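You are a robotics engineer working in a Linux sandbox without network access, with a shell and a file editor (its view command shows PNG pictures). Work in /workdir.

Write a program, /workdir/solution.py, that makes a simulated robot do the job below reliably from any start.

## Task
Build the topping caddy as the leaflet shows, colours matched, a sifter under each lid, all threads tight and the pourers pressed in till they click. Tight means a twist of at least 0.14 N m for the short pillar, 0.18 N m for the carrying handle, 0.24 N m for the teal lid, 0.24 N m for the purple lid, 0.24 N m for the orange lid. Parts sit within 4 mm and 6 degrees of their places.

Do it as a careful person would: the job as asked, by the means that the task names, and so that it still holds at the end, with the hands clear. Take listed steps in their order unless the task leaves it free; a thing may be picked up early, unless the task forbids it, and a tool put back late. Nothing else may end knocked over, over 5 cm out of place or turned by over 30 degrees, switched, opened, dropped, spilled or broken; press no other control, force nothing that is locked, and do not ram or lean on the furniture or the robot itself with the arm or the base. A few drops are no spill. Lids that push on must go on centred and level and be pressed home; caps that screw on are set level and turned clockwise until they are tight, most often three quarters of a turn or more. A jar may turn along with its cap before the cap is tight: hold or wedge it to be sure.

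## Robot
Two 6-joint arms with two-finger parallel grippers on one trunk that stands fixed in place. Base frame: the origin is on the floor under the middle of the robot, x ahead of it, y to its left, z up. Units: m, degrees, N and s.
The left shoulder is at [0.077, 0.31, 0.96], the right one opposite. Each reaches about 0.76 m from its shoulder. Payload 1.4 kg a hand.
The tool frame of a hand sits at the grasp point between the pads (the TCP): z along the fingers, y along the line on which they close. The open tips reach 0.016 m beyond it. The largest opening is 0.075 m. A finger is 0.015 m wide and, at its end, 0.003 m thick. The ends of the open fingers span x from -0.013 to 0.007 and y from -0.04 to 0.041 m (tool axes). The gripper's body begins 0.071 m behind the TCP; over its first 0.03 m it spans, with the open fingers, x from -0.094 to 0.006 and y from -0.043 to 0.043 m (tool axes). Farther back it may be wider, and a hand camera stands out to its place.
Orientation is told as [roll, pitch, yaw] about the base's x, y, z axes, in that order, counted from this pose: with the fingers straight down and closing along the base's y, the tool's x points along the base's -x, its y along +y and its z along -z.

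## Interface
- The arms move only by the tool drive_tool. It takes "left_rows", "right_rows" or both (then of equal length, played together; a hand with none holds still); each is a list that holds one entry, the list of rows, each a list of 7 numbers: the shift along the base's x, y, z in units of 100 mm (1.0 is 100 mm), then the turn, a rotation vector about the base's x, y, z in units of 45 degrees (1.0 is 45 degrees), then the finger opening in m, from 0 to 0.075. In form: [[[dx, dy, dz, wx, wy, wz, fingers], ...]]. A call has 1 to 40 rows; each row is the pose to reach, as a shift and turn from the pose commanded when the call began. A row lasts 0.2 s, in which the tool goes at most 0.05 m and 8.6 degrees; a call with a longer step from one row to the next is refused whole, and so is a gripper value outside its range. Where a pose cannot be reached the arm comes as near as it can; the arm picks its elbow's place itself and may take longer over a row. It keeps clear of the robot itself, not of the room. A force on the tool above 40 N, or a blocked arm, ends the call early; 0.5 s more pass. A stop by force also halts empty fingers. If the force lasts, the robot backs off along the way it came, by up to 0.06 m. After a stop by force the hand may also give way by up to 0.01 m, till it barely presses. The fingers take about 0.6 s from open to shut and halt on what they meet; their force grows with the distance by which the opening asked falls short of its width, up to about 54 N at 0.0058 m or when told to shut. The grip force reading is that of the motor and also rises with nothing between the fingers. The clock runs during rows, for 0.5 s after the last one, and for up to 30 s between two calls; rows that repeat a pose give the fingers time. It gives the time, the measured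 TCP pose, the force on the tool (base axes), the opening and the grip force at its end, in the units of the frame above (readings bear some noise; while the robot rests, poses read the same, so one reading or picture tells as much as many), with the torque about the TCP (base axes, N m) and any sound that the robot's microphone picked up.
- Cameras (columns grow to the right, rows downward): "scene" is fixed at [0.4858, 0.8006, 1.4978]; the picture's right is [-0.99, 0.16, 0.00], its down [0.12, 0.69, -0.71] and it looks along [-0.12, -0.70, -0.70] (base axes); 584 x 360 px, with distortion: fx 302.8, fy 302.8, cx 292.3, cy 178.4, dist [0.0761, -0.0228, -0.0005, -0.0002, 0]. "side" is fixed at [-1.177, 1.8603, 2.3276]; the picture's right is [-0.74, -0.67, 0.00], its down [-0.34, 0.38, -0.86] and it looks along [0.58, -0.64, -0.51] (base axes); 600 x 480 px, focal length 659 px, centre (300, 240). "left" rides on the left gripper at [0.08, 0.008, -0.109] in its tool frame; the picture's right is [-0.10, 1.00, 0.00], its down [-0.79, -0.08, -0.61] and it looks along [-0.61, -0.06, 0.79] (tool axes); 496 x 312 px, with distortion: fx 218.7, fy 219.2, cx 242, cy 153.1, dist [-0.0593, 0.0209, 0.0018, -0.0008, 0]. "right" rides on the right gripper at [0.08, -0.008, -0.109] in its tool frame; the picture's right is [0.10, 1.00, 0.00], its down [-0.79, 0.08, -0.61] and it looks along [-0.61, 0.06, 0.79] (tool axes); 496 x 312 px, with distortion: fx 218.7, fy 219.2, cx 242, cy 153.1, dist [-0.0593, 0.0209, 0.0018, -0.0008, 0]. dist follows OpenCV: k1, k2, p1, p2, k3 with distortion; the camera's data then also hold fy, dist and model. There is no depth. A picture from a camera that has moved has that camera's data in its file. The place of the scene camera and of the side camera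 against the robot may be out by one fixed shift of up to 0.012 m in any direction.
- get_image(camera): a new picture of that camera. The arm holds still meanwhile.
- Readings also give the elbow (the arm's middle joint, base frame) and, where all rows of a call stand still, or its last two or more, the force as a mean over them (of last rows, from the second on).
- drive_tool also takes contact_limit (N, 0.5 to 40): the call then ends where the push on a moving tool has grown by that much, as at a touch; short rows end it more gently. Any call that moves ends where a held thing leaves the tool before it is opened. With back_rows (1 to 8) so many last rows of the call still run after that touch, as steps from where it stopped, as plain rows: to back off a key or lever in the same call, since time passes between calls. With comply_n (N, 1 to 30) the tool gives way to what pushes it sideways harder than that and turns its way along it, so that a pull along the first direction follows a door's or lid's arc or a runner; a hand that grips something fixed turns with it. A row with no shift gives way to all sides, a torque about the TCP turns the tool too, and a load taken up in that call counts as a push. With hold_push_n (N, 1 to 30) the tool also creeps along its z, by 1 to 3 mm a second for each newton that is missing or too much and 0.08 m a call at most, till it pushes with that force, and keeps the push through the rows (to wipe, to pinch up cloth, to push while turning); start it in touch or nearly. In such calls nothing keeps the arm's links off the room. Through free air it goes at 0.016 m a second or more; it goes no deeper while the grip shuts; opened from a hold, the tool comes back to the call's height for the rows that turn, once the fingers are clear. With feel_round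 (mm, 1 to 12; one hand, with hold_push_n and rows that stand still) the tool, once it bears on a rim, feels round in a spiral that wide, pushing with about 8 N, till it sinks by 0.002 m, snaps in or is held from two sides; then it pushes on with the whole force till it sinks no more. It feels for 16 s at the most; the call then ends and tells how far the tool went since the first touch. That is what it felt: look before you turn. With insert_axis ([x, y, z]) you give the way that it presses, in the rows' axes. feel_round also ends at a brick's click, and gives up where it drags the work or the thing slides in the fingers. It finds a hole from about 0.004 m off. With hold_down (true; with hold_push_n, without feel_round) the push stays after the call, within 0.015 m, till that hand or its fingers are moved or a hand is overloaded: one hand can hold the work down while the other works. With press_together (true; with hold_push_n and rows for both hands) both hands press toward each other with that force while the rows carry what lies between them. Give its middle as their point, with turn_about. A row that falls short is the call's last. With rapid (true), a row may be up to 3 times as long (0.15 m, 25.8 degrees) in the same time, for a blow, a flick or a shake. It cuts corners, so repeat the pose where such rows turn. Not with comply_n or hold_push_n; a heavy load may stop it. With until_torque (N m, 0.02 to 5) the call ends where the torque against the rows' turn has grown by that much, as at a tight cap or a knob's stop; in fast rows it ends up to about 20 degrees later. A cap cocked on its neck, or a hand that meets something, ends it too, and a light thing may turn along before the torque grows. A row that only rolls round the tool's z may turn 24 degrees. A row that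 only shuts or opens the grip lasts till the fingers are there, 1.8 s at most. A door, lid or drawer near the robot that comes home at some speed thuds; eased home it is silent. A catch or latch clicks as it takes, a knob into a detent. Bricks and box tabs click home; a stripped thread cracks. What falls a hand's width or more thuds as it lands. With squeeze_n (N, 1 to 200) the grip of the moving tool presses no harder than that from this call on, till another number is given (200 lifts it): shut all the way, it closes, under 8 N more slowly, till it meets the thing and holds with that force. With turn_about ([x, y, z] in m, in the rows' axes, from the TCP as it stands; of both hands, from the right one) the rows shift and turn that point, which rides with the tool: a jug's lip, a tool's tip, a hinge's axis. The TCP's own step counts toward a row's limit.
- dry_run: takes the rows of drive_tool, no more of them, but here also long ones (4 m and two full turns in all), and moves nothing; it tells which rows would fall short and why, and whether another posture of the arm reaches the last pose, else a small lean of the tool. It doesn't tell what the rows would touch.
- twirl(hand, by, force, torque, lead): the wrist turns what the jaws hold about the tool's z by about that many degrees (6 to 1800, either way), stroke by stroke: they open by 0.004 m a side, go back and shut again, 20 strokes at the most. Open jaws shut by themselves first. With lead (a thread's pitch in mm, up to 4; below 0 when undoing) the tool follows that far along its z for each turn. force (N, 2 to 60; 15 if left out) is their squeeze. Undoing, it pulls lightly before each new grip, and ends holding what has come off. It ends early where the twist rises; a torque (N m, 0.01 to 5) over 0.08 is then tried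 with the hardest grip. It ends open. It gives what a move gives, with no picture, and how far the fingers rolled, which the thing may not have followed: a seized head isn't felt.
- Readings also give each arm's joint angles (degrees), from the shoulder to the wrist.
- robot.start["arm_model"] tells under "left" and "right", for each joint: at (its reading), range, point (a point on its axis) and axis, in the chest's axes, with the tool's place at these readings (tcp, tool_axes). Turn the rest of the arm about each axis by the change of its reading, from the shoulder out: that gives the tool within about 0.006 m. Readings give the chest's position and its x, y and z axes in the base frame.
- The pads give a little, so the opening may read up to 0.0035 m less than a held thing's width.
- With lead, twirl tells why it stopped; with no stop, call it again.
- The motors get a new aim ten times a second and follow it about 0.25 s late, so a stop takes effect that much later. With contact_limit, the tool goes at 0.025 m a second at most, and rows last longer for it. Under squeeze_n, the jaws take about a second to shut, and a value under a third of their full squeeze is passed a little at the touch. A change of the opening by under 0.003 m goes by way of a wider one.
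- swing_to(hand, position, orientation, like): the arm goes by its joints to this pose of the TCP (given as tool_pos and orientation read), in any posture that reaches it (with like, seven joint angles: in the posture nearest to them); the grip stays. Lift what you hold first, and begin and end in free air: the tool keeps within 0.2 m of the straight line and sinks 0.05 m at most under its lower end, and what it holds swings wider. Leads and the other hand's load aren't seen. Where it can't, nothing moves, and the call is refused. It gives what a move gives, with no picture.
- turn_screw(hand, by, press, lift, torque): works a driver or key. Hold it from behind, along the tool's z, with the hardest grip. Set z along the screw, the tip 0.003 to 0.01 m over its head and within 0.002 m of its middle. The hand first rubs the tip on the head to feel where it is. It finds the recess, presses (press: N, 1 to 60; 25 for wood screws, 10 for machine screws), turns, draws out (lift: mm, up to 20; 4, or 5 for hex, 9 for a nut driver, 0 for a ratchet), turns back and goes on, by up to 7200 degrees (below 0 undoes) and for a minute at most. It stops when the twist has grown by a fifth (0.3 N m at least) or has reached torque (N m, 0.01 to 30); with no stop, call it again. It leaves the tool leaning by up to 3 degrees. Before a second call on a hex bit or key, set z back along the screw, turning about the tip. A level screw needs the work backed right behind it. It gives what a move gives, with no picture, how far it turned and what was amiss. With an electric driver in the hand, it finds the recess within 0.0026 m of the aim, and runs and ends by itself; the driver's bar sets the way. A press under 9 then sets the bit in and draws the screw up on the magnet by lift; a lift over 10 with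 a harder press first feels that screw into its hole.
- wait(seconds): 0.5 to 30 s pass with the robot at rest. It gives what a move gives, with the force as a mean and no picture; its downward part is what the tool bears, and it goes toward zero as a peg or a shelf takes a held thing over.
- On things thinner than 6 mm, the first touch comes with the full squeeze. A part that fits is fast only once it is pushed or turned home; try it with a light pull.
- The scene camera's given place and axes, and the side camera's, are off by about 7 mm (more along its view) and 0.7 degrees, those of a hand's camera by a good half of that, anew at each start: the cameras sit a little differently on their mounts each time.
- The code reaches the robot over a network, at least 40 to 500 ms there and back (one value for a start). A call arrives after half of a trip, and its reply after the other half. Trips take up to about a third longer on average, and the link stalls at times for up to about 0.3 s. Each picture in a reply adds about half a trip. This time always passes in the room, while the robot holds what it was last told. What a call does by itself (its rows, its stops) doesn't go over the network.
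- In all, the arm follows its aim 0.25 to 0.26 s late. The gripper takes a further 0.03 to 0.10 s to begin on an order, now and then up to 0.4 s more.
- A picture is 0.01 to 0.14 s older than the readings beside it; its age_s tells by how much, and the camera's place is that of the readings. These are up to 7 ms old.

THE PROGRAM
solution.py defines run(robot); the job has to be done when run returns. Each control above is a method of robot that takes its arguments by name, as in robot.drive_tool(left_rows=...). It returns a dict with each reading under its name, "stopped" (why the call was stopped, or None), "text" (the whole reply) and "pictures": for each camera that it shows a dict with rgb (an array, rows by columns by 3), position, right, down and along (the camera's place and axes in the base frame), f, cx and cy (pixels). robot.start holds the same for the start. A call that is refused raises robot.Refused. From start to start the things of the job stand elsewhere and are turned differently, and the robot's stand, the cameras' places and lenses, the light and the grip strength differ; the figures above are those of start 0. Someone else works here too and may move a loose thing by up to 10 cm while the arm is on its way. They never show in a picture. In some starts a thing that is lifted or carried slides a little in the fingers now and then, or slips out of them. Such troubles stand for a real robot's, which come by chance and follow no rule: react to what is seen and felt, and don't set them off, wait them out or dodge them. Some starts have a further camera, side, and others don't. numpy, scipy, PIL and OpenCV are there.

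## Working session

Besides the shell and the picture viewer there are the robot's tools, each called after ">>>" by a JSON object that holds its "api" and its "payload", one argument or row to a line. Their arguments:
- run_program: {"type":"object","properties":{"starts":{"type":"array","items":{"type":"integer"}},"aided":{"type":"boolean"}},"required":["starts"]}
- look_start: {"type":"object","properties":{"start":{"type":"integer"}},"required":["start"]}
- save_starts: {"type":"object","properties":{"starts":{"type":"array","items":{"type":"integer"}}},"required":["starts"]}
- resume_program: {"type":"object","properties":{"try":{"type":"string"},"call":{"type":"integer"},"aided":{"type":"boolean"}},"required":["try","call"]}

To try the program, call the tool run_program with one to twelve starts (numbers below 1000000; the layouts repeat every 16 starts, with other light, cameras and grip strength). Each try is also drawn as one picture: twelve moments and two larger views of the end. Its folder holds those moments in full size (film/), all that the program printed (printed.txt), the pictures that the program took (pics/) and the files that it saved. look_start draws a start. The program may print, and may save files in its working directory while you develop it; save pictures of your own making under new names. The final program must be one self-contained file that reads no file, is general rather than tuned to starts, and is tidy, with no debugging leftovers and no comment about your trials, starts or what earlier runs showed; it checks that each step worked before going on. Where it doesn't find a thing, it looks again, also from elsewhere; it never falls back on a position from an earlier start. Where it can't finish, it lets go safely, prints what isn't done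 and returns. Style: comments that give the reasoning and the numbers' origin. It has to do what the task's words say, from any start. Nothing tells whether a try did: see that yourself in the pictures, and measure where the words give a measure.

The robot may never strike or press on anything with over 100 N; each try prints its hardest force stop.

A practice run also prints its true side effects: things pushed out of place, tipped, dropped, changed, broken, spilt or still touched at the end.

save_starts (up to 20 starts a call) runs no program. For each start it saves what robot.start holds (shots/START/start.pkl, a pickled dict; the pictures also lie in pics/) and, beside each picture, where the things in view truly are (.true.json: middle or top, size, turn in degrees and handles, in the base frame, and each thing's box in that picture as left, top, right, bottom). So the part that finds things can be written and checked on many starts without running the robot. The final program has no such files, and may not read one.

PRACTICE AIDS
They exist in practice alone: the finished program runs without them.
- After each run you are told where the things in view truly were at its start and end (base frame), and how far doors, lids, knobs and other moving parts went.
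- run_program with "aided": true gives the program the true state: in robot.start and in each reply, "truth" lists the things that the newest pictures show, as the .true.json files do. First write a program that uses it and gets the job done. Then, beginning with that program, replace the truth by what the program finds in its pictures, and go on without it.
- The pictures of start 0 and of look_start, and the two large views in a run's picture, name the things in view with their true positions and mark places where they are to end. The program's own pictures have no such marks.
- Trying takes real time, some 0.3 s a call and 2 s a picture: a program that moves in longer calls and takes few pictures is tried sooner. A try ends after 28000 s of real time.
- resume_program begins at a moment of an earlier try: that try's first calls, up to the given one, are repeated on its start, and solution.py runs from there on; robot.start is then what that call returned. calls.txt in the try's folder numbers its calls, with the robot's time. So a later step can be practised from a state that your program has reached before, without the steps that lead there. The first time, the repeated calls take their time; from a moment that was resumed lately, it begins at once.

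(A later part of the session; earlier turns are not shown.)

```bash
cd /workdir; awk '/^\[232\] plan/,/^\[327\] TROUBLE/' runs/044_start95/log.txt | cut -c1-170
```

```text
[232] plan handle left h 117 lean 75 head -161 tilt 86
[235]    see l handle 105/107 s 3.5 [ 4.7 -0.5 -3.3  0.1 -0.8 -0.4]
[243]    see l handle 82/90 s 1.2 [ 0.3  0.4 -0.9  0.5  0.5 -0.2]
    doubt 1.58 at 156
[245]    see r base 78/79 s 1.5 [ 1.2  0.7 -0.6  0.1 -0.1 -0. ]
[245]    see r handle 64/73 s 2.4 [ 2.8  0.6  0.8 -0.3 -0.5 -0.1]
    doubt 0.60 at 91
[251]    lowered handle 0.3 [ 0.7 -0.1  4.3] err [0 1 0]t0 F [-0.6, 0.6, 3.2]
## checkpoint handle_in call 251 t=557.1
[252]    stroke -107 -0.02 [-2.4, -0.4, 1.1]  [413  10 883] 77.0 0 [414  10 801] -94.0 0
[257]    stroke -107 0.02 [-0.2, -0.9, 2.2]  [412  10 882] -58.0 0 [413  10 801] -95.0 0
[262]    stroke -107 -0.04 [0.1, 0.3, 1.7]  [411   9 882] 168.0 0 [412   9 801] -95.0 0
[267]    stroke -107 -0.02 [-1.7, -2.1, 0.7]  [408   8 882] 32.0 0 [408   7 801] -97.0 0
[272]    stroke -108 -0.03 [-2.7, -2.2, 1.5]  [404   6 881] -104.0 0 [404   6 801] -99.0 0
[277]    stroke -109 -0.02 [-4.0, -3.1, 1.5]  [397   6 881] 119.0 0 [398   5 801] -102.0 0
[282]    stroke -109 -0.02 [-3.6, -2.2, 0.4]  [394   6 881] -18.0 0 [394   6 801] -104.0 0
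[287]    stroke -109 0.03 [-4.5, -1.5, 1.4]  [385   7 880] -155.0 0 [385   7 801] -108.0 0
[292]    stroke -109 -0.04 [-4.6, -2.1, 0.7]  [380  11 881] 68.0 1 [379  11 803] -113.0 1
[294]    ROUND handle 4.1 [0.34 0.71 1.   1.   1.   1.   1.   1.   1.   1.   1.   1.   1.   1.   1.   1.   1.   1.   1.  ]
[301]    stroke -105 -0.06 [1.1, 1.4, 0.0] STOP [375  13 879] -65.0 0 [375  13 801] -115.0 0
     twist 0.03 -109.5 [375  13 879] -70.0 0 [375  13 801] -115.0 0 [374  13 757] -114.0 0
[307]    stroke -108 0.07 [-1.0, -2.4, 2.3]  [373  13 879] 153.0 0 [373  13 801] -116.0 0
[312]    stroke 2 -0.2 [-1.2, 1.7, 0.1] STOP [367  12 879] 127.0 0 [368  12 801] -115.0 0
     twist 0.12 -3.4 [365  12 879] 122.0 0 [367  12 801] -119.0 0 [366  12 757] -118.0 0
     twist 0.19 -9.2 [362  12 879] 116.0 1 [364  11 801] -119.0 1 [365  12 757] -119.0 1
     twist 0.24 -15.2 [359  11 879] 110.0 1 [361  11 801] -121.0 1 [362  11 757] -120.0 1
     twist 0.28 -21.0 [354  11 879] 105.0 1 [356  10 801] -123.0 1 [357  11 757] -122.0 1
     twist 0.24 -25.2 [349  11 879] 101.0 1 [352  10 801] -125.0 1 [352  10 757] -124.0 1
     twist 0.26 -30.6 [344  10 879] 95.0 1 [346  10 801] -128.0 1 [346  10 757] -127.0 1
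     twist 0.37 -36.3 [337  11 879] 90.0 0 [338  10 801] -132.0 0 [338  10 757] -131.0 0
     twist 0.33 -40.5 [332  11 879] 86.0 0 [332  10 801] -135.0 0 [332  11 757] -134.0 0
     twist 0.38 -43.9 [327  12 879] 83.0 0 [327  11 801] -137.0 0 [327  12 757] -136.0 0
     twist 0.35 -48.1 [320  13 879] 79.0 0 [321  12 801] -141.0 0 [320  13 757] -140.0 0
     twist 0.32 -52.7 [313  14 878] 74.0 1 [314  14 800] -144.0 1 [314  15 756] -143.0 1
[327]    see l handle 0/83 s 0.2 [-0.2 -0.3 -0.   0.  -0.  -0. ]
the caddy is not where it was; trying again
[327] TROUBLE the caddy is not where it was
```

```bash
cd /workdir; awk '/^\[351\] plan/,/FATAL/' runs/044_start92/log.txt | grep -v "see . base" | cut -c1-150; echo; awk '/^\[192\] plan/,/^\[232\] plan/' runs/044_start95/log.txt | grep -v "see . base" | cut -c1-150; echo;  awk '/^\[492\] plan/,/^\[572\] plan/' runs/044_start93/log.txt | grep -v "see . base" | cut -c1-150
```

```text
[351] plan green cruet right h 18 lean 120 head 26 tilt 89
[353]    see r green cruet 72/100 s 1.8 [ 0.2 -0.3  0.3 -0.3  0.7  0.2]
[362]    see r green cruet 75/85 s 0.9 [-0.8 -0.7  0.6 -0.4 -0.3 -0.2]
[367]    lowered cruet 2.1 [6.  0.4 2.1] err [-9 -4 1]t88 F [-1.3, 1.0, 4.8]
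[371]    see r green cruet 72/85 s 4.2 [-1.4  0.1  4.1 -7.5  7.5 -2. ]
[371] score green cruet 0.00
neither arm can get at the green cruet; trying again
[371] TROUBLE neither arm can get at the green cruet
## checkpoint trouble371 call 371 t=922.5
[376]    see l green cruet 50/69 s 1.9 [-1.6 -2.8 -2.8  0.2 -0.5 -0.4]
[379]    see r green cruet 78/104 s 4.1 [10.4 10.1 -1.5  1.1 -0.2  0.4]
[380] score green cruet 0.00
[380] plan green cruet right h 18 lean 82 head 28 tilt 100
[382]    see r green cruet 82/117 s 2.0 [ 0.  -0.6 -2.3 -0.1  0.1  0.2]
[388]    SLID green cruet 0.34 0.58 [  0.2  -1.2 -38.8  13.7   3.9   2.9]
[388]    see r green cruet 47/81 s 4.4 [  0.2  -1.2 -38.8  13.7   3.9   2.9]
[393]    lowered cruet 4.5 [ 1.6 -1.8  4.5] err [-6 12 -6]t81 F [-1.9, 1.0, 4.2]
[397]    see r green cruet 100/121 s 0.3 [-0.1 -0.9  0.6  0.3  0.   0.1]
[397] score green cruet 0.44
[397] plan green cruet right h 127 lean 68 head 90 tilt 93
[399]    see r green cruet 57/84 s 3.2 [-0.5 -2.7  1.4 -0.   0.2  0.5]
no safe way for the right arm; trying again
[405] TROUBLE no safe way for the right arm
## checkpoint trouble405 call 405 t=1011.6
[407]    UNSETTLE green cruet 58/62 s 5.6 [-0.  -5.5 -0.9  0.9  0.4 -0.1]
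[407]    see r green cruet 58/61 s 3.1 [-0.  -5.7 -0.9  1.4  0.1 -0. ]
[411]    lowered cruet 3.9 [ 0.2 -2.   3.9] err [-9 -1 3]t92 F [-1.4, 0.1, 3.3]
[420]    see r green cruet 112/117 s 0.7 [ 1.2 -0.4 -2.   0.   0.   0. ]
[421] score green cruet 0.27
[421] plan green cruet right h 127 lean 82 head 58 tilt 91
[423]    see r green cruet 75/76 s 0.8 [ 0.6 -0.1 -1.2  0.  -0.  -0.1]
[431]    see r green cruet 49/60 s 1.8 [-1.1 -1.5 -0.  -1.4  0.5  0.5]
[438]    lowered cruet 8.4 [2.  0.4 8.4] err [-6 -5 1]t2 F [-1.3, -0.7, -0.7]
[442] FATAL the green cruet is not where it was put [('green cruet', '[597   5 807] -20.0 0')]

[192] plan handle right h 32 lean -60 head -3 tilt 94
[194]    see r handle 93/106 s 3.9 [-3.6 -0.2  4.  -0.   1.4 -0. ]
[203]    see r handle 84/94 s 1.2 [-0.6  0.4  0.3 -0.3 -0.2  0.3]
[210]    lowered handle -9.1 [ 2.8 -0.4 -9.1] err [ 4 -8 -8]t89 F [-1.8, -0.5, 9.0]
[214]    guess handle 37/59 tilt 92 [ 0.517 -0.293  0.762]
[214]    guess handle 31/42 tilt 96 [ 0.516 -0.284  0.762]
[214]    guess handle 14/21 tilt 91 [ 0.544 -0.301  0.756]
[214]    guess handle 30/48 tilt 90 [ 0.508 -0.289  0.756]
the handle is not where it was put; trying again
[214] TROUBLE the handle is not where it was put
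## checkpoint trouble214 call 214 t=471.6
[219]    see r handle 5/63 s 4.0 [ 5.4 -0.2  2.4 -0.   0.1  0.1]
[221]    see r handle 7/92 s 2.1 [-0.4 -3.2 -0.4  0.2  0.1  0. ]
[223]    see r handle 6/83 s 1.5 [ 0.1 -0.6 -1.9  1.2  2.6 -1.6]
[225]    see r handle 9/98 s 2.9 [ 0.5  6.3 -0.4 -2.9  0.   0.1]
[227]    see r handle 3/54 s 2.5 [ -1.4  -1.4  -3.   17.5 -17.1   0.2]
[229]    guess handle 36/52 tilt 90 [ 0.51  -0.29   0.762]
[229]    guess handle 15/23 tilt 87 [ 0.527 -0.311  0.762]
[229]    guess handle 78/80 tilt 86 [ 0.352 -0.22   0.756]
[229]    guess handle 38/56 tilt 89 [ 0.512 -0.307  0.756]
[229]    guess handle 78/80 tilt 86 [ 0.337 -0.221  0.756]
[229]    guess handle 74/83 tilt 92 [ 0.365 -0.221  0.756]
[231]    see r handle 97/105 s 2.7 [ 4.9  1.1 -6.9  0.   0.1  0.3]
[232] score handle 0.57
[232] plan handle left h 117 lean 75 head -161 tilt 86

[492] plan orange shaker left h 18 lean 90 head -56 tilt 91
[494]    see l orange shaker 96/111 s 3.1 [-1.7  0.5  0.4 -0.7 -0.7 -0.4]
no safe way for the left arm; trying again
[498] TROUBLE no safe way for the left arm
## checkpoint trouble498 call 498 t=1331.3
[500]    see l orange shaker 59/71 s 1.7 [-0.5  1.   2.4  1.   0.9 -0.2]
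[506]    lowered shaker 0.5 [-0.7  0.1  0.5] err [5 0 0]t89 F [3.9, -0.4, 3.1]
[512]    see l orange shaker 50/55 s 0.9 [-2.6 -2.2  4.7  0.6  0.7  0.9]
[514]    see l orange shaker 46/87 s 1.5 [ 5.8 -0.8 -3.5 -0.4 -0.3 -1.4]
[517]    guess orange shaker 32/40 tilt 90 [0.487 0.253 0.763]
[519]    see l orange shaker 39/79 s 3.6 [ 12.   -1.2 -13.4  -0.6  -1.2  -1.4]
[522]    guess orange shaker 69/84 tilt 35 [ 0.427 -0.107  0.79 ]
[524]    UNSETTLE orange shaker 89/116 s 8.3 [  8.6   3.5 -12.7  -5.8   1.8  17. ]
[524]    see r orange shaker 95/121 s 5.4 [  7.2   4.1 -11.3  -5.    1.9  18.3]
[524]    guess orange shaker 96/122 tilt 30 [ 0.43  -0.111  0.79 ]
[524]    guess orange shaker 96/122 tilt 30 [ 0.436 -0.117  0.79 ]
[527]    guess orange shaker 81/90 tilt 39 [ 0.438 -0.119  0.79 ]
[527]    guess orange shaker 80/90 tilt 39 [ 0.431 -0.114  0.79 ]
[529]    see r orange shaker 64/87 s 8.5 [  9.7   8.2 -14.9  -6.1   1.3   6.1]
[529]    guess orange shaker 95/120 tilt 30 [ 0.437 -0.118  0.79 ]
[529]    guess orange shaker 95/120 tilt 30 [ 0.45  -0.123  0.79 ]
[532]    guess orange shaker 33/46 tilt 92 [0.49  0.253 0.763]
[532]    guess orange shaker 30/44 tilt 87 [0.484 0.256 0.763]
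[532]    guess orange shaker 31/42 tilt 83 [0.486 0.245 0.763]
[534]    see l orange shaker 70/84 s 0.9 [-1.1 -1.6  3.6  0.3  0.4  0. ]
[535] score orange shaker 0.00
[535] plan orange shaker left h 18 lean 90 head -48 tilt 93
[537]    see l orange shaker 90/108 s 2.0 [-0.5  0.5  0.4 -1.  -0.9 -0.3]
[545]    STOPPED stopped in row 9 (left hand): the held thing left the tool; the commanded pose is now the measured one
the orange shaker slipped out of the fingers; trying again
[545] TROUBLE the orange shaker slipped out of the fingers
## checkpoint trouble545 call 545 t=1493.8
[551]    see l orange shaker 2/38 s 0.8 [ 1.5 -0.4 -1.4 -0.   0.1  0. ]
[553]    see r orange shaker 0/46 s 0.0 [-0.  0.  0. -0. -0. -0.]
[555]    see r orange shaker 1/43 s 1.6 [ 4.  -0.1 -1.2  0.2  1.   0. ]
[557]    see r orange shaker 0/40 s 0.0 [-0.  0.  0. -0. -0. -0.]
[559]    see r orange shaker 0/46 s 0.2 [-0.4  0.3  0.  -0.8 -1.   0. ]
[561]    guess orange shaker 30/41 tilt 88 [0.394 0.308 0.763]
[561]    guess orange shaker 43/68 tilt 99 [0.436 0.284 0.763]
[563]    see l orange shaker 30/89 s 0.7 [-0.3 -0.6  1.5 -0.3 -0.4 -0.6]
[563]    guess orange shaker 52/83 tilt 98 [0.436 0.284 0.763]
[563]    guess orange shaker 50/83 tilt 91 [0.409 0.289 0.778]
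[569]    guess orange shaker 44/59 tilt 88 [0.422 0.285 0.763]
[569]    guess orange shaker 56/65 tilt 91 [0.427 0.281 0.763]
[571]    see l orange shaker 56/89 s 1.9 [ 1.2 -1.   0.3  0.5  0.5  0.2]
[572] score orange shaker 0.04
[572] plan orange shaker left h 18 lean 75 head -35 tilt 91
```

```bash
cd /workdir; ls; wc -l src/*.py; cat src/a_math.py src/b_shapes.py src/c_belief.py
```

```text
__pycache__
dev
mont.py
pics
runs
shots
solution.py
src
src_v1
src_v2
src_v3
src_v4
src_v5
src_v6
src_v7
start0
tr.py
v
   135 src/a_math.py
   311 src/b_shapes.py
   116 src/c_belief.py
   207 src/d_arm.py
   297 src/e_view.py
   256 src/f_bench.py
   265 src/g_motion.py
   578 src/h_skills.py
   365 src/i_job.py
  2530 total
"""Builds the topping caddy with two soft arms and their hand cameras."""
from collections import Counter, namedtuple
from contextlib import suppress
from itertools import product

import cv2
import numpy as np
from scipy.sparse.csgraph import dijkstra
from scipy.spatial import ConvexHull

MM = 0.001
DEG = np.pi / 180
TABLE = 0.74                                # height of the bench top
LEANING, LYING = 8 * DEG, 45 * DEG          # tilts from which a part counts as such
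X, Y, Z = np.eye(3)
FINGERS_DOWN = np.diag([-1.0, 1.0, -1.0])   # tool axes at orientation [0, 0, 0]


# ------------------------------------------------------------------ geometry

def length(v):
    return float(np.linalg.norm(v))


def unit(v):
    return v / (np.linalg.norm(v, axis=-1, keepdims=True) + 1e-12)


def skew(v):
    return np.array([[0, -v[2], v[1]], [v[2], 0, -v[0]], [-v[1], v[0], 0]])


def rot(v):
    """Rotation matrix of a rotation vector."""
    return cv2.Rodrigues(np.array(v, float))[0]


def rotvec(R):
    v = np.array([R[2, 1] - R[1, 2], R[0, 2] - R[2, 0], R[1, 0] - R[0, 1]]) / 2
    sine, cosine = length(v), (np.trace(R) - 1) / 2
    if sine < 1e-6:
        return v if cosine > 0 else cv2.Rodrigues(np.array(R))[0].ravel()
    return v * np.arctan2(sine, cosine) / sine


def squared_up(axes):
    """The rotation matrix nearest to three rounded axes."""
    u, _, vt = np.linalg.svd(np.array(axes, float).T)
    return u @ vt


def pose(p=(0, 0, 0), R=np.eye(3)):
    T = np.eye(4)
    T[:3, :3], T[:3, 3] = R, p
    return T


def inverse(T):
    return pose(-T[:3, :3].T @ T[:3, 3], T[:3, :3].T)


def apply(T, points):
    return points @ T[:3, :3].T + T[:3, 3]


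def nudged(T, d):
    """T shifted by d[:3] and turned about its own origin by d[3:], in its parent's axes."""
    return pose(T[:3, 3] + d[:3], rot(d[3:6]) @ T[:3, :3])


def shifted(T, v):
    return pose(T[:3, 3] + v, T[:3, :3])


def turned(T, point, w):
    """T turned by the rotation vector w about a point."""
    R = rot(w)
    return pose(point + R @ (T[:3, 3] - point), R @ T[:3, :3])


def difference(A, B):
    """The nudge that takes B to A."""
    return np.concatenate([A[:3, 3] - B[:3, 3], rotvec(A[:3, :3] @ B[:3, :3].T)])


def lever(arm):
    """Carries a nudge over to a point that lies `arm` away on the same body."""
    M = np.eye(6)
    M[:3, 3:] = -skew(arm)
    return M


def both(R):
    return np.kron(np.eye(2), R)


def yaw_of(T):
    return np.arctan2(T[1, 0], T[0, 0])


def tilt_of(T):
    return np.arccos(np.clip(T[2, 2], -1, 1))


def wrap(angle, period=2 * np.pi):
    return (angle + period / 2) % period - period / 2


def upright(p, yaw=0.0):
    return pose(p, rot(Z * yaw))


def tilted(yaw, tilt=np.pi / 2):
    """The axes of a part that lies, or leans, with its top toward `yaw`."""
    return rot(Z * yaw) @ rot(Y * tilt)


def tipped(T):
    """T without its turn about its own axis. A tilt under LEANING is left out too."""
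    return pose(T[:3, 3], rot(unit(np.cross(Z, T[:3, 2])) * tilt_of(T) * (tilt_of(T) > LEANING)))


def hand_pose(p, heading, lean):
    """Tool pose with a level closing line, the fingers leaning from straight down toward `heading`."""
    return pose(p, rot(Z * heading) @ rot(-Y * lean) @ FINGERS_DOWN)


def heading_of(T):
    return np.arctan2(-T[0, 1], T[1, 1])


def spread(across, along, tilt, spin):
    """Standard deviations of a pose, from mm and degrees, with z as its axis."""
    return np.array([across * MM, across * MM, along * MM, tilt * DEG, tilt * DEG, spin * DEG])


# -------------------------------------------------------------------- shapes
# A solid answers two questions in its own frame: how far points are from it, and whether it
# lies between an eye and those points. It also lists the edges that an eye sees of it, each
# as (points, tangents, outward directions, material on the inner side).

EDGE_STEP = 2.0 * MM    # about 3 pixels at grasping distance, so that samples are independent


def circle(centre, radius):
    a = np.linspace(0, 2 * np.pi, max(8, int(2 * np.pi * radius / EDGE_STEP)), endpoint=False)
    out = np.stack([np.cos(a), np.sin(a), 0 * a], 1)
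    return centre + radius * out, np.stack([-out[:, 1], out[:, 0], 0 * a], 1), out


def line(a, b, outward, step=EDGE_STEP):
    n = max(1, round(length(b - a) / step))
    t = (np.arange(n)[:, None] + 0.5) / n
    return a + t * (b - a), np.tile(unit(b - a), (n, 1)), np.tile(outward, (n, 1))


class Lathe:
    """A solid of revolution: (radius, height, material up to the next point) in mm, bottom to top."""

    def __init__(self, *profile):
        self.rz = np.array([p[:2] for p in profile], float) * MM
        self.material = [p[2] if len(p) > 2 else None for p in profile]
        step = unit(np.diff(self.rz, axis=0))
        self.normal = np.stack([step[:, 1], -step[:, 0]], 1)
        rising = step[:, 1] > 0.01
        self.r0, self.z0 = self.rz[:-1][rising].T
        self.r1, self.z1 = self.rz[1:][rising].T

    def distance(self, P):
        r, z = np.hypot(P[:, :1], P[:, 1:2]), P[:, 2:]
        slope = (self.r1 - self.r0) / (self.z1 - self.z0)
        side = (r - self.r0 - slope * (np.clip(z, self.z0, self.z1) - self.z0)) / np.hypot(1, slope)
        end = np.maximum(self.z0 - z, z - self.z1)
        return np.where((side > 0) & (end > 0), np.hypot(side, end), np.maximum(side, end)).min(1)

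    def hides(self, eye, P, grow):
        d = P - eye
        dz = np.where(np.abs(d[:, 2:]) < 1e-6, 1e-6, d[:, 2:])
        ta, tb = (self.z0 - grow - eye[2]) / dz, (self.z1 + grow - eye[2]) / dz
        lo, hi = np.maximum(np.minimum(ta, tb), 0), np.minimum(np.maximum(ta, tb), 1)
        slope = (self.r1 - self.r0) / (self.z1 - self.z0)
        r, dr = self.r0 + grow + slope * (eye[2] - self.z0), slope * dz
        # Along a ray, (distance from the axis)^2 - (the cone's radius)^2 is a parabola.
        a = (d[:, :2] ** 2).sum(1, keepdims=True) - dr ** 2
        b = d[:, :2] @ eye[:2, None] - r * dr
        c = eye[:2] @ eye[:2] - r ** 2
        least = np.min([a * t * t + 2 * b * t + c for t in (lo, hi, np.clip(-b / (a + 1e-12), lo, hi))], 0)
        return ((lo < hi) & (least < 0) & (self.z1 - self.z0 > -2 * grow)).any(1)

    def edges(self, eye):
        far, bearing = np.hypot(eye[0], eye[1]), np.arctan2(eye[1], eye[0])
        for i, (nr, nz) in enumerate(self.normal):
            (r, z), (r1, z1), material = self.rz[i], self.rz[i + 1], self.material[i]
            grazing = (nr * r - nz * (eye[2] - z)) / (nr * far + 1e-12)
            if material and nr > 0 and abs(grazing) < 1:
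                for a in bearing + np.arccos(grazing) * np.array([-1, 1]):
                    out = np.array([np.cos(a), np.sin(a), 0])
                    yield *line(r * out + z * Z, r1 * out + z1 * Z, nr * out + nz * Z), material
            mr, mz = self.normal[i - 1]
            if i and material and self.material[i - 1] and mr * nz - mz * nr > 0:
                P, T, out = circle(z * Z, r)
                below, above = mr * out + mz * Z, nr * out + nz * Z
                keep = (((eye - P) * below).sum(1) > 0) != (((eye - P) * above).sum(1) > 0)
                yield P[keep], T[keep], (below + above)[keep], material


class Prism:
    """An upright convex prism (corners counter-clockwise, mm), perhaps with round holes."""

    def __init__(self, corners, z0, z1, material, holes=(), bore=0.0, floor=None):
        self.corners = np.c_[np.array(corners) * MM, np.zeros(len(corners))]
        self.next = np.roll(self.corners, -1, 0)
        self.normal = np.cross(unit(self.next - self.corners), Z)
        self.offset = (self.normal * self.corners).sum(1)
        self.z0, self.z1, self.material = z0 * MM, z1 * MM, material
        self.holes, self.bore = np.array(holes).reshape(-1, 2), bore * MM
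        self.floor = -1.0 if floor is None else floor * MM

    def outside(self, P):
        """Distance from the prism's outline, seen from above."""
        d = (P @ self.normal.T - self.offset).max(1)
        if self.bore:
            inside = self.bore - np.linalg.norm(P[:, None, :2] - self.holes, axis=2).min(1)
            d = np.maximum(d, np.minimum(inside, P[:, 2] - self.floor))
        return d

    def distance(self, P):
        return np.maximum(self.outside(P), np.maximum(self.z0 - P[:, 2], P[:, 2] - self.z1))

    def hides(self, eye, P, grow):
        hidden = np.zeros(len(P), bool)
        for z in np.linspace(self.z0 - grow, self.z1 + grow, 4):
            t = (z - eye[2]) / (P[:, 2] - eye[2] + 1e-9)
            hidden |= (t > 0) & (t < 1) & (self.outside(eye + t[:, None] * (P - eye)) < grow)
        return hidden

    def edges(self, eye):
        front = self.normal @ eye > self.offset
        step = EDGE_STEP * (2 if self.bore else 1)
        for i, (a, b, n) in enumerate(zip(self.corners, self.next, self.normal)):
            if front[i] != front[i - 1]:
                yield *line(a + self.z0 * Z, a + self.z1 * Z, n + self.normal[i - 1]), self.material
            for z, up in ((self.z0, -1), (self.z1, 1)):
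                # A block with blind pockets stands on the bench; shadow blurs its lower edges.
                if front[i] != (up * (eye[2] - z) > 0) and (up > 0 or self.floor < 0):
                    yield *line(a + z * Z, b + z * Z, n + up * Z, step), self.material
        for hole in self.holes:
            for z, up in ((self.z0, -1), (self.z1, 1)):
                P, T, out = circle(np.r_[hole, z], self.bore)
                if self.floor < 0:
                    keep = (((P - eye) * out).sum(1) > 0) != (up * (eye[2] - z) > 0)
                    yield P[keep], T[keep], (up * Z - out)[keep], self.material
                elif up > 0:        # a pocket's wall is darker than the top, so the whole rim shows
                    yield P, T, -out, 'rim'


class Mark:
    """A flat round patch of colour (mm) that faces up."""

    def __init__(self, centre, radius, material):
        self.ring, self.material = circle(np.array(centre) * MM, radius * MM), material

    def distance(self, P):
        return np.ones(len(P))

    def hides(self, eye, P, grow):
        return np.zeros(len(P), bool)

    def edges(self, eye):
        up = eye - self.ring[0][0]
        if up[2] > 0.25 * length(up):       # at a flatter angle it melts into its surroundings
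            yield *self.ring, self.material


class Dots(Mark):
    """Small dark holes in a flat top (mm). Each is sampled at its middle, across four directions."""

    def __init__(self, centres):
        a = np.tile(np.arange(4) * 45 * DEG, len(centres))[:, None]
        # The long tangents keep these samples from being thinned out.
        self.ring = np.repeat(centres, 4, 0) * MM, 20 * (np.cos(a) * Y - np.sin(a) * X), np.cos(a) * X + np.sin(a) * Y + 9 * Z
        self.material = 'hole'


def skin(solid, low, high, step, seeds=np.zeros((0, 3))):
    """Points on a solid's surface, about `step` apart, for collision checks."""
    fine = step / 4
    grid = np.stack(np.meshgrid(*[np.linspace(a, b, int((b - a) / fine) + 2) for a, b in zip(low, high)]), -1).reshape(-1, 3)
    depth = solid.distance(grid)
    on = (depth < 1e-4) & (depth > -fine)
    # Of the points in each cell, the one farthest from the middle is kept: it marks an edge if there is one.
    points = grid[on][np.argsort(-np.linalg.norm((grid[on] - (low + high) / 2) / (high - low), axis=1))]
    return np.vstack([seeds, points[np.unique(np.round(points / step), axis=0, return_index=True)[1]]])


class Hull:
    """The convex hull of some points (mm)."""

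    def __init__(self, corners, step=12):
        self.corners = np.array(corners, float) * MM
        hull = ConvexHull(self.corners)
        planes = np.unique(hull.equations.round(7), axis=0)
        self.normal, self.offset = planes[:, :3], -planes[:, 3]
        self.centre = self.corners.mean(0)
        self.size = np.linalg.norm(self.corners - self.centre, axis=1).max()
        self.skin = skin(self, self.corners.min(0), self.corners.max(0), step * MM, self.corners)

    def distance(self, P):
        return (P @ self.normal.T - self.offset).max(1)

    def hides(self, eye, P, grow):
        room, rate = self.offset + grow - self.normal @ eye, (P - eye) @ self.normal.T
        t = room / np.where(np.abs(rate) < 1e-9, 1e-9, rate)
        return np.where(rate < 0, t, 0).max(1).clip(0) < np.where(rate >= 0, t, 1).min(1).clip(None, 1)


def box(xs, ys, zs, step=14):
    return Hull([(x, y, z) for x in xs for y in ys for z in zs], step)


# The share of an outline that has to agree for a part to count as found. Plain outlines agree more easily.
SURE = {'lid': 0.85, 'sifter': 0.88, 'pillar': 0.72}


class Shape:
    """A part's solids. Its main material shows at the height `anchor`. One that is not round may have probes:
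    (point, material, whether that material shows there)."""

    def __init__(self, kind, radius, height, material, anchor, solids, symmetry=None, probes=()):
        self.kind, self.material, self.solids, self.probes = kind, material, solids, probes
        self.radius, self.height, self.anchor = radius * MM, height * MM, anchor * MM
        self.sure = SURE.get(kind, 0.7)
        self.symmetry = symmetry and symmetry * DEG     # None: the same all round
        self.centre, self.size = Z * self.height / 2, np.hypot(self.radius, self.height / 2)
        reach = self.radius * (X + Y)
        self.skin = skin(self, -reach, reach + Z * self.height, np.clip(self.radius / 3, 6 * MM, 16 * MM))

    def distance(self, P):
        return np.min([s.distance(P) for s in self.solids], 0)

    def footprint(self, P):
        """How far points are from the shape as seen from above, holes left out."""
        if self.symmetry and self.radius > 0.05:
            return np.linalg.norm(np.maximum(np.abs(P[:, :2]) - np.abs(self.skin[:, :2]).max(0), 0), axis=1)
        return np.hypot(P[:, 0], P[:, 1]) - self.radius

    def hides(self, eye, P, grow):
        return np.any([s.hides(eye, P, grow) for s in self.solids], 0)

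    def edges(self, eye):
        P, T, out, material = join([e for s in self.solids for e in s.edges(eye)])
        keep = ~self.hides(eye, P + 0.5 * MM * unit(out), -0.3 * MM)
        return P[keep], T[keep], out[keep], material[keep]


def join(edges):
    return (*(np.vstack([e[i] for e in edges]) for i in range(3)),
            np.concatenate([np.full(len(e[0]), MATERIALS.index(e[3])) for e in edges]))


# Sizes in mm, measured by fitting these models to close-up pictures of the parts.
OILS, SPICES = ('yellow', 'red', 'green'), ('orange', 'purple', 'teal')
MATERIALS = (*OILS, *SPICES, 'wood', 'rim', 'black', 'steel', 'hole', 'dull')
# The base's x runs along the two rows and its y from the shakers' row to the cruets' row.
POCKETS = {'green': (-78, 52), 'red': (0, 52), 'yellow': (78, 52),
           'teal': (-78, -52), 'purple': (0, -52), 'orange': (78, -52)}
BOARD = np.array([(116, 88), (-116, 88), (-116, -88), (116, -88)])
HOLES = np.array(list(POCKETS.values())) * MM
BASE_TOP, POCKET_FLOOR, STUD_TOP = 23, 11, 34

BASE = Shape('base', 146, STUD_TOP, 'wood', BASE_TOP, [
    Prism(BOARD * 0.998, 0, BASE_TOP, 'wood', HOLES, 24.9, POCKET_FLOOR),
    Lathe((3, BASE_TOP), (3, STUD_TOP)),
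    *[Mark((*xy, 11.4), 17.9, colour) for colour, xy in POCKETS.items()]], 360,
    [(np.r_[xy, 11.4] * MM, colour, 1) for colour, xy in POCKETS.items()]
    + [(np.array([x, y, BASE_TOP]) * MM, 'wood', 1) for x in (-39, 39) for y in (-60, 60)])
PLATE = Shape('plate', 146, 22, 'black', 4, [
    Prism(BOARD, 0, 4, 'black', HOLES, 25.5),
    Lathe((15, 4), (15, 22))], 180,
    [(np.r_[hole, 0], 'black', 0) for hole in HOLES]
    + [(np.array([x, y, 4]) * MM, 'black', 1) for x, y in ((-39, 60), (39, 60), (-39, -60), (39, -60), (-100, 0), (100, 0))])
# A hand that heads along the pillar's x closes on it to 22 mm and holds it firmly; in between, to 25 mm.
PILLAR = Shape('pillar', 13, 57, 'steel', 18, [
    Prism([(12.8 * np.cos(a), 12.8 * np.sin(a)) for a in np.arange(30, 360, 60) * DEG], 0, 26, 'steel'),
    Lathe((2.9, 26, 'steel'), (2.9, 56, 'steel'), (2, 57, 'steel'), (0, 57))], 60)
HANDLE = Shape('handle', 16, 134, 'wood', 118, [
    Lathe((0, 0, 'steel'), (12, 0, 'steel'), (12, 14), (10.3, 14, 'wood'), (8.7, 95, 'wood'), (15.7, 108.5, 'wood'), (15.7, 126, 'wood'),
          (7.6, 133.4, 'wood'), (0, 133.4))])
SIFTER_DOTS = np.array([(0, 0, 18)] + [(9.5 * np.cos(a * DEG), 9.5 * np.sin(a * DEG), 18) for a in (0, 60, 120, 180, 300)])
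SIFTER = Shape('sifter', 21, 18, 'hole', 18, [
    Lathe((0, 0, 'dull'), (17.5, 0, 'dull'), (17.5, 8, 'steel'), (21, 8, 'steel'), (21, 16.7, 'steel'), (20, 18, 'steel'), (0, 18)),
    Dots(SIFTER_DOTS)], 360, [(dot * MM, 'hole', 1) for dot in SIFTER_DOTS])


def cruet_shape(c):     # the label, from 55 to 80 mm, has no contrast against the bench
    return Shape('cruet', 23.5, 135, c, 110, [
        Lathe((0, 0, c), (21.4, 0, c), (22.4, 1, c), (22.8, 55), (23, 80, c), (23, 93, c), (19.5, 102, c),
              (11.6, 114.5, c), (11.6, 133.5, c), (11, 134.3, c), (0, 134.3))])


def pourer_shape(c):
    return Shape('pourer', 13, 60, c, 17, [
        Lathe((0, 0, 'dull'), (8, 0, 'dull'), (8, 14, c), (12.6, 14, c), (12.6, 27, c), (7, 27), (4.5, 33, 'steel'), (2.7, 59),
              (0, 59))])


def shaker_shape(c):
    return Shape('shaker', 23.5, 88, c, 84, [
        Lathe((0, 0, c), (21.6, 0, c), (22.6, 1, c), (22.8, 42), (23, 66, c), (23, 76, c), (21.7, 77.5, c),
              (21.6, 86.5, c), (21, 87.4, c), (0, 87.4))])


def closed_shaker_shape(c):
    return Shape('closed shaker', 26, 102, c, 92, [
        Lathe((0, 0, c), (21.6, 0, c), (22.6, 1, c), (22.8, 42), (23, 66, c), (23, 80, c), (25.7, 80, c), (25.9, 101, c),
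              (25.4, 102, c), (0, 102))])


def lid_shape(c):
    return Shape('lid', 26, 22, c, 12, [Lathe((0, 0, c), (25.7, 0, c), (25.9, 21, c), (25.4, 22, c), (0, 22))])


# The gripper in its tool frame, measured in pictures taken by the other hand. A finger is told
# by its sections (z, x from, x to, y from, y to), with y counted outward from its pad.
FINGER = [(16, -6, 7, 0, 2.5), (-6, -24, 7.5, 0.5, 9), (-33, -46, 8, 2, 19), (-50, -93, 8, 3, 29), (-66, -93, 8, 3, 29)]
FINGER_HULLS = [Hull([(x, y, z) for z, x0, x1, y0, y1 in pair for x in (x0, x1) for y in (y0, y1)], step)
                for *pair, step in zip(FINGER, FINGER[1:], (6, 9, 12, 14))]
PALM_HULLS = [box((-94, 6), (-50, 50), (-86, -58)), box((-94, -14), (-30, 30), (-190, -86))]
CAMERA_HULLS = [box((66, 104), (-22, 22), (-136, -98)), box((0, 70), (-10, 10), (-130, -114))]     # and its stalk
# A finger's outline as its own camera sees it: up the slanted edge, round the tip, down the back.
FINGER_OUTLINE = np.array([(-41.2, 1.7, -25.5), (-7.8, -0.3, 10.6), (2.85, -0.05, 15.75), (7.5, 1.85, 16.8),
                           (6.9, 7.6, -12.1), (7.2, 14.7, -29.8)]) * MM
FINGER_OUTWARD = np.array([(-1, -1, 0), (0, -1, 1), (1, 0, 1), (1, 1, 0), (1, 1, 0.0)])


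def finger_edges(width):
    corners = FINGER_OUTLINE + Y * width / 2
    return join([(*line(a * mirror, b * mirror, out * mirror), 'black') for mirror in (1, X - Y + Z)
                 for a, b, out in zip(corners, corners[1:], FINGER_OUTWARD)])


def hand_solids(side, width):
    """The gripper as (solid, its pose in the tool frame)."""
    fingers = [pose(Y * s * width / 2, np.diag([1.0, s, 1])) for s in (1, -1)]
    return ([(hull, T) for T in fingers for hull in FINGER_HULLS] + [(hull, pose()) for hull in PALM_HULLS]
            + [(hull, pose(Y * (0.008 if side == 'left' else -0.008))) for hull in CAMERA_HULLS])

# -------------------------------------------------------------------- belief
# One Kalman filter holds the errors of both arms, of the cameras' mounts and of every part's
# pose. A picture only tells where a part is relative to a camera; the filter shares that out.

class Belief:
    def __init__(self):
        self.cov = np.zeros((0, 0))
        self.owners = []

    def add(self, owner, sigma):
        n, m = len(self.cov), len(sigma)
        self.cov = np.pad(self.cov, (0, m))
        self.cov[n:, n:] = np.diag(np.square(sigma))
        self.owners.append(owner)
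        return slice(n, n + m)

    def replace(self, slot, J, sigma):
        """The states in `slot` become J times the old state, plus fresh noise."""
        rows = J @ self.cov
        self.cov[slot, :], self.cov[:, slot] = rows, rows.T
        self.cov[slot, slot] = rows @ J.T + np.diag(np.square(sigma))

    def loosen(self, slot, sigma, axes=np.eye(3)):
        self.cov[slot, slot] += both(axes) @ np.diag(np.square(sigma)) @ both(axes).T

    def correct(self, J, before, found, after):
        """J times the state had covariance `before`; it was `found`, with covariance `after`."""
        gain = np.linalg.solve(before, J @ self.cov).T
        self.cov -= gain @ (before - after) @ gain.T
        self.cov = (self.cov + self.cov.T) / 2
        step = gain @ found
        for owner in self.owners:
            owner.correct(step[owner.slot])

    def observe(self, J, found, sigma):
        """J times the state was measured as `found`, with independent errors `sigma`."""
        before = J @ self.cov @ J.T + 1e-14 * np.eye(len(J))
        gain = before @ np.linalg.inv(before + np.diag(np.square(sigma)))
        self.correct(J, before, gain @ found, before - gain @ before)


class Body:
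    """Something with a pose in the room (`world`) that depends on the filter's state (`jacobian`)."""

    def relative_jacobian(self, other):
        if other is None:
            return self.jacobian()
        return self.jacobian() - lever(self.world()[:3, 3] - other.world()[:3, 3]) @ other.jacobian()


class Frame(Body):
    """An uncertain pose, relative to a parent frame or (parent None) to the room."""

    def __init__(self, belief, parent, local, sigma):
        self.belief, self.parent, self.local = belief, parent, local
        self.slot = belief.add(self, sigma)

    def correct(self, step):
        self.local = nudged(self.local, step)

    def world(self):
        return self.parent.world() @ self.local if self.parent else self.local

    def jacobian(self):
        """How the pose in the room is nudged by each of the filter's states."""
        if self.parent:
            R = self.parent.world()[:3, :3]
            J = lever(R @ self.local[:3, 3]) @ self.parent.jacobian()
        else:
            R, J = np.eye(3), np.zeros((6, len(self.belief.cov)))
        J[:, self.slot] += both(R)
        return J

    def hand_over(self, parent, sigma):
        """From now on it rides with `parent`; the change may have disturbed it by `sigma`."""
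        T = parent.world() if parent else np.eye(4)
        J = both(T[:3, :3].T) @ self.relative_jacobian(parent)
        self.parent, self.local = parent, inverse(T) @ self.world()
        self.belief.replace(self.slot, J, sigma)

    def put(self, parent, local, sigma):
        """Forgets what was known and takes it to be at `local`."""
        self.parent, self.local = parent, local
        self.belief.replace(self.slot, np.zeros((6, len(self.belief.cov))), sigma)


class Part(Frame):
    def __init__(self, belief, name, shape, foot=TABLE):
        super().__init__(belief, None, pose(), np.zeros(6))
        self.name, self.shape = name, shape
        self.foot = foot        # the height at which it is laid out
        self.seat = None        # once it is built in
        self.fast = False       # once it is screwed or pressed home
        self.known = False
        self.fallen = False     # then it may be lying on its side
        self.sightings = self.misses = 0
        self.tried = []         # the holds that have been used on it in this step

    def middle(self):
        return apply(self.world(), Z * self.shape.height / 2)

    def gaps(self, P):
        """How far points in the room are from it, as seen from above."""
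        T = self.world()
        if tilt_of(T) > LYING:
            return self.shape.distance(apply(inverse(T), P * [1, 1, 0] + Z * T[2, 3]))
        return self.shape.footprint(apply(inverse(T), P))

    def bottom(self):
        """The lowest of the parts that this one is built on, or itself."""
        return self.parent.bottom() if isinstance(self.parent, Part) else self

    def carrier(self):
        return self.bottom().parent
```

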